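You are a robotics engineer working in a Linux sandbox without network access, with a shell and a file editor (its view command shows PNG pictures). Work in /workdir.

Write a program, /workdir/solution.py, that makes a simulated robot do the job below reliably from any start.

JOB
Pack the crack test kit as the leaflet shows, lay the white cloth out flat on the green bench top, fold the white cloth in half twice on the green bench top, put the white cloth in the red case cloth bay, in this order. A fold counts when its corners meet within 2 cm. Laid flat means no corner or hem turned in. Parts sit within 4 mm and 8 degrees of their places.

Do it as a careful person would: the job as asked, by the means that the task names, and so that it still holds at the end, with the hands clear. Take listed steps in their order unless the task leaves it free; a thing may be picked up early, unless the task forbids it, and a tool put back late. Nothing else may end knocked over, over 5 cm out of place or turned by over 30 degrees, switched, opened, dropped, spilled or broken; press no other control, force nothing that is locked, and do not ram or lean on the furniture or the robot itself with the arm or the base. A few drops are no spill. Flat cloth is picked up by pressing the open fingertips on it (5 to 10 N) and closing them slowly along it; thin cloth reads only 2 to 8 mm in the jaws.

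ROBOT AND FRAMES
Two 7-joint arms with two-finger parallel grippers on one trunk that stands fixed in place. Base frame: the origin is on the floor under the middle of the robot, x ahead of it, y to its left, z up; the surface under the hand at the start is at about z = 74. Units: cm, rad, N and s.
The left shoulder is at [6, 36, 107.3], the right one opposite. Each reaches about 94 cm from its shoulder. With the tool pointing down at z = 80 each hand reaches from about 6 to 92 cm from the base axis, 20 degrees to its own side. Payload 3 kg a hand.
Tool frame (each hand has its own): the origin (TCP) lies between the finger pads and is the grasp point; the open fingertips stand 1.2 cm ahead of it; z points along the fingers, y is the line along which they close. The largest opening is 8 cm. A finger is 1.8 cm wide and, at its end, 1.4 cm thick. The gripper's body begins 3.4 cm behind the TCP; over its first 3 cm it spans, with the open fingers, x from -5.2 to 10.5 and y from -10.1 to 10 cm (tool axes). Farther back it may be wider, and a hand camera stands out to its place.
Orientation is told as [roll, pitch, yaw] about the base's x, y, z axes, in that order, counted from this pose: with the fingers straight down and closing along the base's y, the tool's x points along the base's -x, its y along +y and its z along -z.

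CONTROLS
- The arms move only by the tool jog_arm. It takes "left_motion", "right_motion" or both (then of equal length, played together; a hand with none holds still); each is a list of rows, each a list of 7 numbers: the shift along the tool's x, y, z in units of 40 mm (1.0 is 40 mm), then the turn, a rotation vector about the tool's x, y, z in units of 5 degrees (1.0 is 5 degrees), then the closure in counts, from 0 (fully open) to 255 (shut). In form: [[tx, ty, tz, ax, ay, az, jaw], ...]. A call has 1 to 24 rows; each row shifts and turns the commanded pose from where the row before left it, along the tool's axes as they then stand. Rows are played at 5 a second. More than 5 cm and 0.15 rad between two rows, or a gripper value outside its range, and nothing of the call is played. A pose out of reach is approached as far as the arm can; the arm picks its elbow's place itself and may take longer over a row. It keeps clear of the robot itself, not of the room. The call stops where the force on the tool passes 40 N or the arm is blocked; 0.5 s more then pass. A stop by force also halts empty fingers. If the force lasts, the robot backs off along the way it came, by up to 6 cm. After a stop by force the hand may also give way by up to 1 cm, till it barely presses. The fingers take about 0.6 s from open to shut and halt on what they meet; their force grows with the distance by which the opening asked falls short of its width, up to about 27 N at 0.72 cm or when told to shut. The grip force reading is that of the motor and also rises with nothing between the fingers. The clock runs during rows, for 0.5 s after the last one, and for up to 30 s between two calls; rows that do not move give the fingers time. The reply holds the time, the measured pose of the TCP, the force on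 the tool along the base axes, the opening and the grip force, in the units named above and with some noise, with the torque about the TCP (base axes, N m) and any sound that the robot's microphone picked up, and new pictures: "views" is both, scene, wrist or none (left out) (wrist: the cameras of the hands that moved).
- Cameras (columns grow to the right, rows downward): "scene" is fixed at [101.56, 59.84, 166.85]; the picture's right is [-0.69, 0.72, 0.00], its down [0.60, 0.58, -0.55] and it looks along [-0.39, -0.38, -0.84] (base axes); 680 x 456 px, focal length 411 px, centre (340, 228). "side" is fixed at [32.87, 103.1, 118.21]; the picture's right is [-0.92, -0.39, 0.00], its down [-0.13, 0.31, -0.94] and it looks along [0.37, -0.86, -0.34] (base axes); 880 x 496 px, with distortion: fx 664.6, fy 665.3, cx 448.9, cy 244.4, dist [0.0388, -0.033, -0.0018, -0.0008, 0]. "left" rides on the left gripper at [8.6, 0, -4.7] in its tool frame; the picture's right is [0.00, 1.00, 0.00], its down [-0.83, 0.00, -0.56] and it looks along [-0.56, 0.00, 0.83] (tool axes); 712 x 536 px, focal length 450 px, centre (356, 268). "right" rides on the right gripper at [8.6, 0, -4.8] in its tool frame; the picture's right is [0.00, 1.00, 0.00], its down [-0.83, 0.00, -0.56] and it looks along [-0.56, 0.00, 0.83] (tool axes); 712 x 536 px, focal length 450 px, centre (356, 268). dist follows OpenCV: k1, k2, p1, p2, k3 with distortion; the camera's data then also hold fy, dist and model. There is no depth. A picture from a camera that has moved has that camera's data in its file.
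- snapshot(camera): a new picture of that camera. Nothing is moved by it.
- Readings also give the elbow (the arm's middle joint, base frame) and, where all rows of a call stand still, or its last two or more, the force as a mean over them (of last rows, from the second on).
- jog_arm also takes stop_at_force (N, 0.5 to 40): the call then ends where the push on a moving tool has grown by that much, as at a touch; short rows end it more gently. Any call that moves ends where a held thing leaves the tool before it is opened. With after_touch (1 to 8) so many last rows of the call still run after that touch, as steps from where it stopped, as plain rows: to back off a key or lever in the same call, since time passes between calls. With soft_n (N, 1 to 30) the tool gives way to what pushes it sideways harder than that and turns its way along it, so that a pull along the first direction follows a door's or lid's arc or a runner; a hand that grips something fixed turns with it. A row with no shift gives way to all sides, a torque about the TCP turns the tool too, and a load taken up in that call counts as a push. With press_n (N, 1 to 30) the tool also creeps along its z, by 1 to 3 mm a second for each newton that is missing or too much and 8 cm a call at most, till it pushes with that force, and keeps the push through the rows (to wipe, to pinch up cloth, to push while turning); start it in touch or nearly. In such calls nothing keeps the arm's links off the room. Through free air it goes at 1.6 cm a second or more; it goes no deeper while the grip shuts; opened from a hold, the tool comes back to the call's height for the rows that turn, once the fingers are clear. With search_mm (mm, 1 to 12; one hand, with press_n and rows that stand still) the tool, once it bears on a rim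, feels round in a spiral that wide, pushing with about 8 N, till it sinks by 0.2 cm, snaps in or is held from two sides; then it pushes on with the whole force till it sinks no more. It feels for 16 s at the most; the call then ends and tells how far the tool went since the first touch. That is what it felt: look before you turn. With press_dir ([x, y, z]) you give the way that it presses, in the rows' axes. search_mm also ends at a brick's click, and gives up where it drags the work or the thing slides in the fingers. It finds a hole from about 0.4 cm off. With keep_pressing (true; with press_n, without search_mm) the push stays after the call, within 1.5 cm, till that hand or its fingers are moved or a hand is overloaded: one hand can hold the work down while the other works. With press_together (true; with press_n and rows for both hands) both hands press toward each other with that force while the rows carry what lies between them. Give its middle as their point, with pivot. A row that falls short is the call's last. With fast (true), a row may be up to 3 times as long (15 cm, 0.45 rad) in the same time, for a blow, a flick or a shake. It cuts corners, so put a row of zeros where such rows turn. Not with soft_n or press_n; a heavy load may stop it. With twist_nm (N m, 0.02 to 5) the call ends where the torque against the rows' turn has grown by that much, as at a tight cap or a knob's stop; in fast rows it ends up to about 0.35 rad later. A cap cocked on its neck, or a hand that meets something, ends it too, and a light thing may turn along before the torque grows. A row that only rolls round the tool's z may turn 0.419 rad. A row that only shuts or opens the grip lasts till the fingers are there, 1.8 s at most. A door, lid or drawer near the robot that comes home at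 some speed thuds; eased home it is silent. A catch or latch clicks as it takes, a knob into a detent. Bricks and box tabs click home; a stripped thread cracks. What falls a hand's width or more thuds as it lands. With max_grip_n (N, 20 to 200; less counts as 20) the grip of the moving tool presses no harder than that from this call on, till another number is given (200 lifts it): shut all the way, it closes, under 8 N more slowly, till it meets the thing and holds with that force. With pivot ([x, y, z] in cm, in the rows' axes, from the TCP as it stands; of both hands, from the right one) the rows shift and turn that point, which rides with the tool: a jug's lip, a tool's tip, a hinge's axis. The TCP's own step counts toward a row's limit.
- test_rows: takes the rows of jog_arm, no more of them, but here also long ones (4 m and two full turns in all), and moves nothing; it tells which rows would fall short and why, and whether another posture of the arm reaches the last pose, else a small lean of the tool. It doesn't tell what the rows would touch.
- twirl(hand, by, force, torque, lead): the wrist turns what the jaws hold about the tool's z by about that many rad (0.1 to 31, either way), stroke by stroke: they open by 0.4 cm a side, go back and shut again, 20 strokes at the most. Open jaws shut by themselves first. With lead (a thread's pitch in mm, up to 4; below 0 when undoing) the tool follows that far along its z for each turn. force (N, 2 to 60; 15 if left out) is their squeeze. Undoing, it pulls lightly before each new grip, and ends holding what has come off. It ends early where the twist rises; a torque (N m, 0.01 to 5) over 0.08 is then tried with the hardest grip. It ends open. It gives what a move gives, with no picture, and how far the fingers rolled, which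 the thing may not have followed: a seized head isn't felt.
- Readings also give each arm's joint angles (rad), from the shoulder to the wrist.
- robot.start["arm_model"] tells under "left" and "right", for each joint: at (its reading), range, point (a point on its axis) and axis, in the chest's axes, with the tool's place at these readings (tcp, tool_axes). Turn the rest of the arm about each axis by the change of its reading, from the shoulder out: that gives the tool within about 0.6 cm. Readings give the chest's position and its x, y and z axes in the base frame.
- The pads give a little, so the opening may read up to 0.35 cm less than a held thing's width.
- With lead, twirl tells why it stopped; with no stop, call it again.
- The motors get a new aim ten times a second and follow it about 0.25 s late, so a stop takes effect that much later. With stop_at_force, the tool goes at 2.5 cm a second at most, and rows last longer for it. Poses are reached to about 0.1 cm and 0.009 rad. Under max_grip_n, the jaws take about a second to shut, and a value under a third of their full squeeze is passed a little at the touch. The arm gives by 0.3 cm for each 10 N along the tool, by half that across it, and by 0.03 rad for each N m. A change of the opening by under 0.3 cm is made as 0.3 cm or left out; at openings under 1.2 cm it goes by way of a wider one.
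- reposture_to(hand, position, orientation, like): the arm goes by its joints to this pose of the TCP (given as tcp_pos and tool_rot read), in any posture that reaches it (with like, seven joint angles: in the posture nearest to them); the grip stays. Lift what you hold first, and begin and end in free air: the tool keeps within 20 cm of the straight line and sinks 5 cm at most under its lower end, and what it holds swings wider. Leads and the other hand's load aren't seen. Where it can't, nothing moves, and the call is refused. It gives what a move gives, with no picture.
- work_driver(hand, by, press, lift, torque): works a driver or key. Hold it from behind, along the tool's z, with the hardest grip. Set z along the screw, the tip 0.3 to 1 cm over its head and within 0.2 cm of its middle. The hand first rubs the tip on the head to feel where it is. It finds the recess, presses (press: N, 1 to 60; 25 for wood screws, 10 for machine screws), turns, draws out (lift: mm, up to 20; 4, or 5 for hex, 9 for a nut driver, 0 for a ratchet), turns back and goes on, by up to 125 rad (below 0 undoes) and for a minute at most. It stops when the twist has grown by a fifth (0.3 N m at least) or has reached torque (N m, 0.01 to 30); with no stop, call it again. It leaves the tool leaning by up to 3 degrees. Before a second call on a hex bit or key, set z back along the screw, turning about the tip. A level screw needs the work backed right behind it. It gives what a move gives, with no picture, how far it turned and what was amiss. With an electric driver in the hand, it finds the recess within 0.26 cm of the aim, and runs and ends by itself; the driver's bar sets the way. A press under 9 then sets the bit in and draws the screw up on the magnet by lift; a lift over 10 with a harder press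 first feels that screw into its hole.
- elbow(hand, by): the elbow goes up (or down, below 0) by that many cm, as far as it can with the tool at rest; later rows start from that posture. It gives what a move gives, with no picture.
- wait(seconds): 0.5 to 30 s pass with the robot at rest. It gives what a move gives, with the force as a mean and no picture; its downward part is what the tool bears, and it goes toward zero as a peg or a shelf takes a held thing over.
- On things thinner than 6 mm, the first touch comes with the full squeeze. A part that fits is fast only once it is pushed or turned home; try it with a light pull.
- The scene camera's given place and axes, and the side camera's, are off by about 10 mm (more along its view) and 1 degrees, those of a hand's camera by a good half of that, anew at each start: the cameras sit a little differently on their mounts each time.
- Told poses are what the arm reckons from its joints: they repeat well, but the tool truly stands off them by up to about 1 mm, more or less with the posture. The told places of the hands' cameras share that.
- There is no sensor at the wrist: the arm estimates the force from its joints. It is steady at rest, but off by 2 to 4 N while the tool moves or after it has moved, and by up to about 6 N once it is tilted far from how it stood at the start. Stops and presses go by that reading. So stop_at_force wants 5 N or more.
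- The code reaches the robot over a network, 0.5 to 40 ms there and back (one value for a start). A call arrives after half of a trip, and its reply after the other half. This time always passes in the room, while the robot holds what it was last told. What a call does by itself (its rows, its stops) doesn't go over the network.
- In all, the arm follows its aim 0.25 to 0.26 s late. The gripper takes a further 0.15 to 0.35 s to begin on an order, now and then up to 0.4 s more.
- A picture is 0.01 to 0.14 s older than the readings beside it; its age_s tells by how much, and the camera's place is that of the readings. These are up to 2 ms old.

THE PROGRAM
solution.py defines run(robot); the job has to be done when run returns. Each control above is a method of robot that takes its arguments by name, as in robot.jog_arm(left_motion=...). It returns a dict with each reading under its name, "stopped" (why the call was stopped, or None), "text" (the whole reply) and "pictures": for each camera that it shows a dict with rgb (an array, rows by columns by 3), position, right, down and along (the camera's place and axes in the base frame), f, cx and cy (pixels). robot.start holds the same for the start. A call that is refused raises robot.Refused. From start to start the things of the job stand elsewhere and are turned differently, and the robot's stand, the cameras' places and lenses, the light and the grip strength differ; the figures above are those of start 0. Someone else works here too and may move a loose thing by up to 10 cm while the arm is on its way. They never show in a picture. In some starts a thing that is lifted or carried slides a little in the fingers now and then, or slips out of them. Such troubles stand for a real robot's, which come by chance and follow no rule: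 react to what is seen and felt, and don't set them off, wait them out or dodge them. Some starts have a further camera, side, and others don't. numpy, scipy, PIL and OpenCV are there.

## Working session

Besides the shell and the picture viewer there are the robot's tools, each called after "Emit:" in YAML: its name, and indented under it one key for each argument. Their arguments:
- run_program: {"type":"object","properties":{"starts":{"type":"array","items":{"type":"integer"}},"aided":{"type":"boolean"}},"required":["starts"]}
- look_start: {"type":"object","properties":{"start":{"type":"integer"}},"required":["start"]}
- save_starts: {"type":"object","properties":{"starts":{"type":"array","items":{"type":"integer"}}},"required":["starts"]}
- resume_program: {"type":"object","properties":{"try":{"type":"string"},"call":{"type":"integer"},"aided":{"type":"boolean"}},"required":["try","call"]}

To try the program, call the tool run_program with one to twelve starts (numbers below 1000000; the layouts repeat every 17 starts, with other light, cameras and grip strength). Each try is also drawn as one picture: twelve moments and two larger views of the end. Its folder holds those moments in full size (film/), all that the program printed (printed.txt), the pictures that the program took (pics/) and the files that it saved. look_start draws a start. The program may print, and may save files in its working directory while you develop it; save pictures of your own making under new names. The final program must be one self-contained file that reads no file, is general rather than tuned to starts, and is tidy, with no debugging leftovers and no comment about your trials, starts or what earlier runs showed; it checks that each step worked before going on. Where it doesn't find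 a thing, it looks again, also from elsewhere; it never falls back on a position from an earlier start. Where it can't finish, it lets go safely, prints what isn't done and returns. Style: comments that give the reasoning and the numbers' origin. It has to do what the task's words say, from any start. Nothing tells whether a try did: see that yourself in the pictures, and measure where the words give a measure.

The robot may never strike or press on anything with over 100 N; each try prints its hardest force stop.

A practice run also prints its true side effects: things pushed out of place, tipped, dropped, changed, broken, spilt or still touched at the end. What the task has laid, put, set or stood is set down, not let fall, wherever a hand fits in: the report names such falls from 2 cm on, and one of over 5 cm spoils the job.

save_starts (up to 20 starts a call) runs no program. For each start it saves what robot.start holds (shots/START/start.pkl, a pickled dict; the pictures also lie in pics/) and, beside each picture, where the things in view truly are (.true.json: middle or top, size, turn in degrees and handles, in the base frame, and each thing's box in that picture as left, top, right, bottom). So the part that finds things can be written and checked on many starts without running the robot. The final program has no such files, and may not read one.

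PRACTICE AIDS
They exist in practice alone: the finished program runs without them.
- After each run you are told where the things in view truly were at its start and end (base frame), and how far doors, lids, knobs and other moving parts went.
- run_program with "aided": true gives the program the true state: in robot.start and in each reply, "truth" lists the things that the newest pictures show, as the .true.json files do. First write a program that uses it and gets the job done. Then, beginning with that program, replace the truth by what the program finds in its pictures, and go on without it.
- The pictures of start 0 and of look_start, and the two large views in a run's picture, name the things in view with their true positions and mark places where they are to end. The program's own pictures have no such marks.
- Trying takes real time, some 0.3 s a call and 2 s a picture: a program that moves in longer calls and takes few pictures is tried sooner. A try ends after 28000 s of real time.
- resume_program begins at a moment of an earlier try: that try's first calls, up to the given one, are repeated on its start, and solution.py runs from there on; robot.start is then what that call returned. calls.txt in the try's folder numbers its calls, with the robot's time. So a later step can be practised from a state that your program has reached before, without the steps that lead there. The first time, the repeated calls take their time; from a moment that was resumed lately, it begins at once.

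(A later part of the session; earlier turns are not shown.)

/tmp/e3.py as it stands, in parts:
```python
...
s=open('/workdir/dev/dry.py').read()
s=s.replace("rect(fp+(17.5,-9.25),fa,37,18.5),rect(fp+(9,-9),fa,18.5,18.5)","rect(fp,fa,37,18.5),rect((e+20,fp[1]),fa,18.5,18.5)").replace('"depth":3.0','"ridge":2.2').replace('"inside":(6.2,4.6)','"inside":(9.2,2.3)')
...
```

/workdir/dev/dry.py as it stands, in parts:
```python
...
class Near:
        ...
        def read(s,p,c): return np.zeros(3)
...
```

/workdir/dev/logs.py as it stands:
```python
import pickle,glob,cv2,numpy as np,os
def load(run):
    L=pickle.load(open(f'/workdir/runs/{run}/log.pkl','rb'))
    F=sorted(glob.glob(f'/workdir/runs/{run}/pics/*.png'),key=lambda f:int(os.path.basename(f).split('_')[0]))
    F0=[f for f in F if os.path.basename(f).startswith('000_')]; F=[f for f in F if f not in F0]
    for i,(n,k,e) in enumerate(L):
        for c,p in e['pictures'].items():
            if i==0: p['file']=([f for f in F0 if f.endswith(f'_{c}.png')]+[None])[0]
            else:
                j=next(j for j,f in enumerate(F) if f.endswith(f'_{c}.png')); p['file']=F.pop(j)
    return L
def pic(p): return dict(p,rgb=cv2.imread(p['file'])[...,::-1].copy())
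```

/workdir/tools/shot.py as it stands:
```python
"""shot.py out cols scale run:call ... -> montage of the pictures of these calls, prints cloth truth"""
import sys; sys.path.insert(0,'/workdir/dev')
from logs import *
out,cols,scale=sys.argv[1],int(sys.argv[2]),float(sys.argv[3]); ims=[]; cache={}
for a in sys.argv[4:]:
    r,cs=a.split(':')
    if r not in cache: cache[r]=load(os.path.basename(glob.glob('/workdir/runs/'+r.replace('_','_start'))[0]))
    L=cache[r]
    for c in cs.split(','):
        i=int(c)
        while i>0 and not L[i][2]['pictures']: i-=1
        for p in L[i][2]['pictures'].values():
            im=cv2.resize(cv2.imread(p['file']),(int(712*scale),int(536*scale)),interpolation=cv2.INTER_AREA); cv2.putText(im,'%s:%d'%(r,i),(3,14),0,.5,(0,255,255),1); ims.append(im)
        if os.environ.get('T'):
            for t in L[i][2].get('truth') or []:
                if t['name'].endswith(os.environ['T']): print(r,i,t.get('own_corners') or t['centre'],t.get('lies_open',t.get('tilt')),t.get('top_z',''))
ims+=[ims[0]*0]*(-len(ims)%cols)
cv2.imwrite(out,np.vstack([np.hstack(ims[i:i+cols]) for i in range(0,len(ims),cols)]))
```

```bash
cd /workdir; ls dev; cat dev/m8_methodX.bak | sed -n '/folding/,/into the bay/p' | sed -n 60,150p
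```

```text
base.py
cal012.pkl
cal2_left.npy
cal2_right.npy
dry.py
e_fold1.py
e_lay.py
e_mid.py
e_wipe.py
e_xfold.py
geom.py
logs.py
m1_motion.py
m2_room.py
m3_vision.py
m4_things.py
m5_place.py
m6_pack.py
m7_sheet.py
m8_cloth.py
m8_methodX.bak
m8_middlelift.bak
m9_main.py
o1.py
o2.py
o3.py
o4.py
o5.py
o6.py
o7.py
off.py
offcal.py
old_m8.txt
t1.py
t2.py
t_log.py
t_pack.py
t_pack2.py
t_util.py
test_plan.py
x1.py
x_util.py
def fold_to_strip(w, sheet):
    near, right, far, left = blue_hems(sheet)
    fold = Fold(VAR["inside"] if left > right else VAR["inside"][::-1], WIDE, VAR["force"], 0.0)
    errors = math.copysign(1, far - near) * (np.array([0.3, 0.45]) if left > right else np.array([0.45, 0.3]))
    for _ in range(4):
        if pinch_middle_line(w, sheet, 0.0, fold, errors):
            return lay_doubled(w, fold, w.case.middle[1] - 45)
        sheet = see_cloth(w, near=sheet.middle)
        if not is_flat(sheet):
            raise Mishap("the cloth no longer lies flat")
    raise Mishap("the first fold was not pinched")


def at_end(corner, angle, depth, height, lean=0.0):
    """Both hands over the strip, 1.7 cm inside its sides and depth inside the end that has this left corner."""
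    middle = corner + depth * heading(angle) - (STRIP_SPAN / 2 + 1.7) * left_of(heading(angle))
    return facing(middle, TOUCH_Z + height, STRIP_SPAN, angle, -lean, SPLAY, reach=level_reach)


def folding_place(w):
    """Where the strip's near left corner is to lie: well out from the shoulders, as an arm cannot gauge its push
    closer in than 43 cm, and as far left as case and leaflet leave room for the left arm."""
    def room(corner):
        poses = [at_end(corner, 0.0, *station)["left"].but(gap=7.0) for station in ((4.7, 0, 0), (8, 1, 0.45), (TRAIL, 12, 0))]
        return min(Postures("left", poses).clearance(w.obstacles()).min(), 2.5)

    return max((np.array([max(w.near_edge + 5, 46.0), w.case.middle[1] - y]) for y in range(29, 41)), key=room)


def see_end(seen, corner, angle):
    """The strip's near left corner and its heading, corrected from what the two hands see under them."""
    ahead, left = heading(angle), left_of(heading(angle))
    ends = [seen[hand].edge(corner - lane * left, -ahead) for hand, lane in zip(HANDS, (1.5, 15.5))]
    corner = corner - ends[0] * ahead
    return corner + seen["left"].edge(corner + 1.2 * ahead, left) * left, angle + np.clip((ends[0] - ends[1]) / 14, -0.1, 0.1)


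def pinch_end(w, sheet, corner, angle):
    """Pinches both layers at the strip's near end. Returns whether both hands hold it."""
    seen = hover(w, sheet, opened(at_end(corner, angle, VAR["depth"], 0), VAR["gap"]))
    if not seen:
        return False
    corner, angle = see_end(seen, corner, angle)
    note("end", corner, angle); note_cloth("before")
    missed = pinch(w, opened(at_end(corner, angle, VAR["depth"], 0), VAR["gap"]), VAR["push"])
    peek(w, "pinched", HANDS); note("widths", *map(w.arms.width, HANDS))
    return not missed


def lay_back_on_itself(w, place):
    """Simply brought over, the pinched end would stay doubled back. So the strip is hung in front of the bench and
    wiped over its edge, and then the hands turn back: now the tips lead, and are set down on the end that trailed."""
    edge = w.near_edge - place[0]
    carry(w, [at_end(place, 0.0, *station) for station in ((4, 9, 0), (edge + 3, 25, 0.3), (edge - 3, 32.5, 0.3))], 2.5)
    peek(w, "hanging")
    carry(w, [at_end(place, 0.0, *station) for station in ((edge - 3, 24.5, 0.3), (edge + 10, 23, 0.1), (TRAIL, 12, 0))], 2.0)
    peek(w, "drawn")
    carry(w, [at_end(place, 0.0, *station) for station in ((18.5, 10.5, 0), (13.5, 7.5, 0.2))], 1.5)
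    corner, angle = see_end({hand: close_up(w, w.look(hand), place - (0, lane)) for hand, lane in zip(HANDS, (1.5, 15.5))}, place, 0.0)
    note("free end", corner, angle); note_cloth("free end")
    # The inner fingers keep their place on the cloth, so the tips reach as far beyond them as before the pinch.
    depth = VAR["depth"] + VAR["gap"] / 2 + VAR["over"]
    carry(w, [at_end(corner, angle, depth + 3, 3.8, 0.45), at_end(corner, angle, depth, 1.9, 0.45)], 1.0)
    peek(w, "above", HANDS)
    carry(w, [at_end(corner, angle, depth, 0.8)], 0.8)
    peek(w, "landed", HANDS)
    unpinch(w, opened(at_end(corner, angle, depth, 0.4), VAR["open"]), dict.fromkeys(HANDS, at(-VAR["open"] / 2 * heading(angle), 0)))
    peek(w, "released", HANDS)
    return see_cloth(w, near=corner + (9, -9), distance=38)


def fold_to_square(w, sheet):
    """The strip is turned to point away from the robot, with its crease on the right, and folded by its near end."""
    place, angle = folding_place(w), math.pi / 2
    for _ in range(7):
        corners, angle = sheet.quad(angle)
        middle, goal = corners.mean(0), place + (CLOTH_SIDE / 2 - 1, -CLOTH_SIDE / 4)
        if abs(angle) > 0.2 or np.linalg.norm(middle - goal) > 3:
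            slide(w, sheet, "right", Pose(at(middle, TOUCH_Z), angle + math.pi / 2), (goal - middle, -angle))
            middle, angle = goal, 0.0
        elif pinch_end(w, sheet, corners[0], angle):
            return lay_back_on_itself(w, place)
        sheet = see_cloth(w, near=middle, distance=44)
    raise Mishap("the second fold was not pinched")


# ---------------------------------------------------------------- into the bay
```

```bash
cd /workdir && cat > /tmp/k10.py <<'E'
import re,glob,numpy as np,ast,sys
np.set_printoptions(precision=1,suppress=True,sign=' ',floatmode='fixed')
for run in sys.argv[1:]:
  for d in sorted(glob.glob('/workdir/runs/%s_start*'%run)):
    L=open(d+'/notes.txt').read().split('\n'); S={}; W=''; aims=None
    for l in L:
        m=re.match(r'\[(\d+) \d+s\] CLOTH ([a-z ]+?) [\d./]+ (\[\[.*\]\])',l)
        if m: S[m[2]]=np.array(ast.literal_eval(m[3])); S[m[2]+'#']=m[1]
        if 'widths' in l: W=l.split('widths')[1]
        if 'aims' in l: aims=np.array([[float(v) for v in a.split()] for a in re.findall(r'\[([^\]]*)\]',l)[1:]])
        if 'strip' in S: break
    if 'strip' not in S: continue
    A,B,C,D=S['before'][:,:2]; u=D+C-A-B; u/=np.linalg.norm(u)
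    def asym(t):
        A,B,C,D=S[t][:,:2]; return np.array([(D+A-2*aims[0][:2])@u,(C+B-2*aims[1][:2])@u]),np.array([(D-A)@u,(C-B)@u])
    h=S['hanging']; s=S['strip']
    print(d[-12:],open(d+'/printed.txt').read().strip()[:5],W,'#',S['pinched#'],S['hanging#'],S['strip#'],'far-near before',asym('before')[0],'pinched',asym('pinched')[0],'len',asym('pinched')[1],'hang',np.array([h[0,2]-h[3,2],h[1,2]-h[2,2]]),'strip Uwider',np.array([s[0,0]-s[3,0],s[1,0]-s[2,0]]),'y',np.array([s[3,1]-s[0,1],s[2,1]-s[1,1]]))
E
python3 /tmp/k10.py 068 067; python3 tools/shot.py view/a.png 4 0.46 068_169:$(grep -m1 "CLOTH pinched" runs/068_start169/notes.txt | sed 's/\[\([0-9]*\).*/\1/'),$(grep -m1 "CLOTH strip" runs/068_start169/notes.txt | sed 's/\[\([0-9]*\).*/\1/') 068_175:$(grep -m1 "CLOTH pinched" runs/068_start175/notes.txt | sed 's/\[\([0-9]*\).*/\1/'),$(grep -m1 "CLOTH strip" runs/068_start175/notes.txt | sed 's/\[\([0-9]*\).*/\1/') 068_167:273,280,290 068_173:225 068_171:283 067_156:213,222 067_165:288
```

```text
068_start167 f5.0   0.20 0.22 # 241 243 252 far-near before [-1.5  0.2] pinched [-0.9 -0.4] len [ 31.9  33.3] hang [-0.8 -0.2] strip Uwider [-0.4 -0.3] y [-0.3 -0.1]
068_start168 f5.9   0.26 0.26 # 198 200 207 far-near before [-0.1  0.2] pinched [-0.6 -0.9] len [ 30.5  29.1] hang [ 0.7 -0.8] strip Uwider [ 1.8 -0.8] y [-8.2 -0.2]
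068_start169 f8.0   0.33 0.34 # 181 183 190 far-near before [-0.4  0.6] pinched [-0.3  1.3] len [ 28.5  28.1] hang [ 1.9  1.8] strip Uwider [ 0.5  1.4] y [-1.1  0.8]
068_start170 f5.0   0.21 0.20 # 284 286 293 far-near before [-0.9  0.3] pinched [-0.4 -0.3] len [ 33.1  33.5] hang [-0.5  0.0] strip Uwider [-0.3 -0.8] y [-0.3 -0.4]
068_start171 f5.0   0.22 0.22 # 236 238 246 far-near before [-1.3 -0.1] pinched [-1.2 -0.3] len [ 33.3  32.8] hang [-0.6  0.1] strip Uwider [-0.6 -0.3] y [-5.8  0.0]
068_start172 f5.9   0.29 0.82 # 186 188 195 far-near before [-0.1  0.6] pinched [ 0.1  1.3] len [ 31.6  30.9] hang [ 0.4  0.6] strip Uwider [-0.4  0.9] y [-12.0   0.6]
068_start173 f5.0   0.22 0.22 # 179 181 188 far-near before [-0.5 -1.4] pinched [-0.6 -0.7] len [ 33.2  33.1] hang [-0.5  0.3] strip Uwider [-2.1 -0.3] y [-0.3  0.4]
068_start174 f5.9   0.23 0.26 # 202 204 213 far-near before [-0.1  0.5] pinched [-0.3 -0.7] len [ 30.8  29.6] hang [-0.1 -0.1] strip Uwider [ 0.2 -0.7] y [-1.0 -0.4]
068_start175 f8.0   0.26 0.31 # 199 201 210 far-near before [-0.2  0.4] pinched [-0.2 -0.4] len [ 27.6  26.8] hang [ 2.1  1.3] strip Uwider [ 1.3  0.9] y [-1.8  1.5]
068_start176 f5.9   0.22 0.19 # 195 197 204 far-near before [ 0.0  0.4] pinched [ 0.9  1.8] len [ 31.4  32.6] hang [ 1.2  3.4] strip Uwider [ 1.8  3.3] y [-0.8  1.5]
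068_start177 f5.0   0.22 0.22 # 184 186 193 far-near before [-1.0  0.3] pinched [-0.8 -0.2] len [ 33.5  33.1] hang [-0.8  0.4] strip Uwider [-0.7 -0.1] y [-0.1  0.0]
068_start178 f5.0   0.21 0.20 # 222 224 231 far-near before [-0.6 -0.5] pinched [-0.7 -0.8] len [ 29.5  33.2] hang [ 0.4 -0.3] strip Uwider [ 0.1 -0.6] y [-11.2   0.2]
067_start156 in(9.  0.21 0.23 # 176 178 185 far-near before [-0.9 -0.8] pinched [-1.0 -0.1] len [ 33.3  33.1] hang [-0.6  0.2] strip Uwider [-0.8 -0.2] y [ 0.2  0.1]
067_start157 in(7.  0.20 0.26 # 196 198 205 far-near before [-0.6 -0.7] pinched [-0.4 -0.5] len [ 33.1  33.1] hang [-0.2 -0.1] strip Uwider [-0.1 -0.2] y [-0.7 -0.1]
067_start158 in(9.  0.21 0.24 # 178 180 187 far-near before [-0.7 -0.2] pinched [-0.4 -0.0] len [ 33.2  33.3] hang [-0.2 -0.2] strip Uwider [-0.4 -0.8] y [-0.3 -0.3]
067_start159 in(9.  0.23 0.23 # 172 174 181 far-near before [-0.8 -0.3] pinched [-0.9  0.1] len [ 33.6  33.0] hang [-0.8  0.0] strip Uwider [-0.5 -0.1] y [-0.6 -0.1]
067_start160 in(7.  0.23 0.23 # 180 182 191 far-near before [-1.1 -0.4] pinched [-0.6 -0.1] len [ 33.0  33.4] hang [-0.1 -0.1] strip Uwider [ 0.0 -1.2] y [-0.3 -0.6]
067_start161 in(9.  0.19 0.23 # 209 212 219 far-near before [-1.3  0.0] pinched [-0.9  0.2] len [ 33.6  33.3] hang [-0.9 -0.3] strip Uwider [-0.5 -0.4] y [-0.5 -0.4]
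067_start162 in(9.  0.20 0.23 # 240 242 251 far-near before [-0.5 -0.2] pinched [-0.6 -0.4] len [ 33.3  32.9] hang [-0.6 -0.1] strip Uwider [-0.8 -0.1] y [ 0.1  0.2]
067_start163 in(7.  0.22 0.23 # 183 185 192 far-near before [-0.8 -0.3] pinched [-0.7  0.0] len [ 33.1  33.4] hang [-0.2 -0.1] strip Uwider [ 0.0 -0.4] y [-0.4 -0.2]
067_start164 in(9.  0.19 0.21 # 235 238 247 far-near before [-1.0 -0.6] pinched [-1.1 -0.1] len [ 33.4  33.1] hang [-0.7 -0.2] strip Uwider [-0.5 -0.4] y [-0.7 -0.2]
067_start165 in(9.  0.21 0.21 # 242 244 251 far-near before [-1.3 -0.2] pinched [-0.7 -0.3] len [ 33.4  33.0] hang [-0.6 -0.3] strip Uwider [-0.5 -0.9] y [-0.2 -0.3]
067_start166 in(7.  0.53 0.22 # 229 231 238 far-near before [-0.6 -1.4] pinched [-0.5 -0.7] len [ 32.9  33.1] hang [-0.2  0.3] strip Uwider [-0.1 -0.8] y [-0.4  0.0]
```

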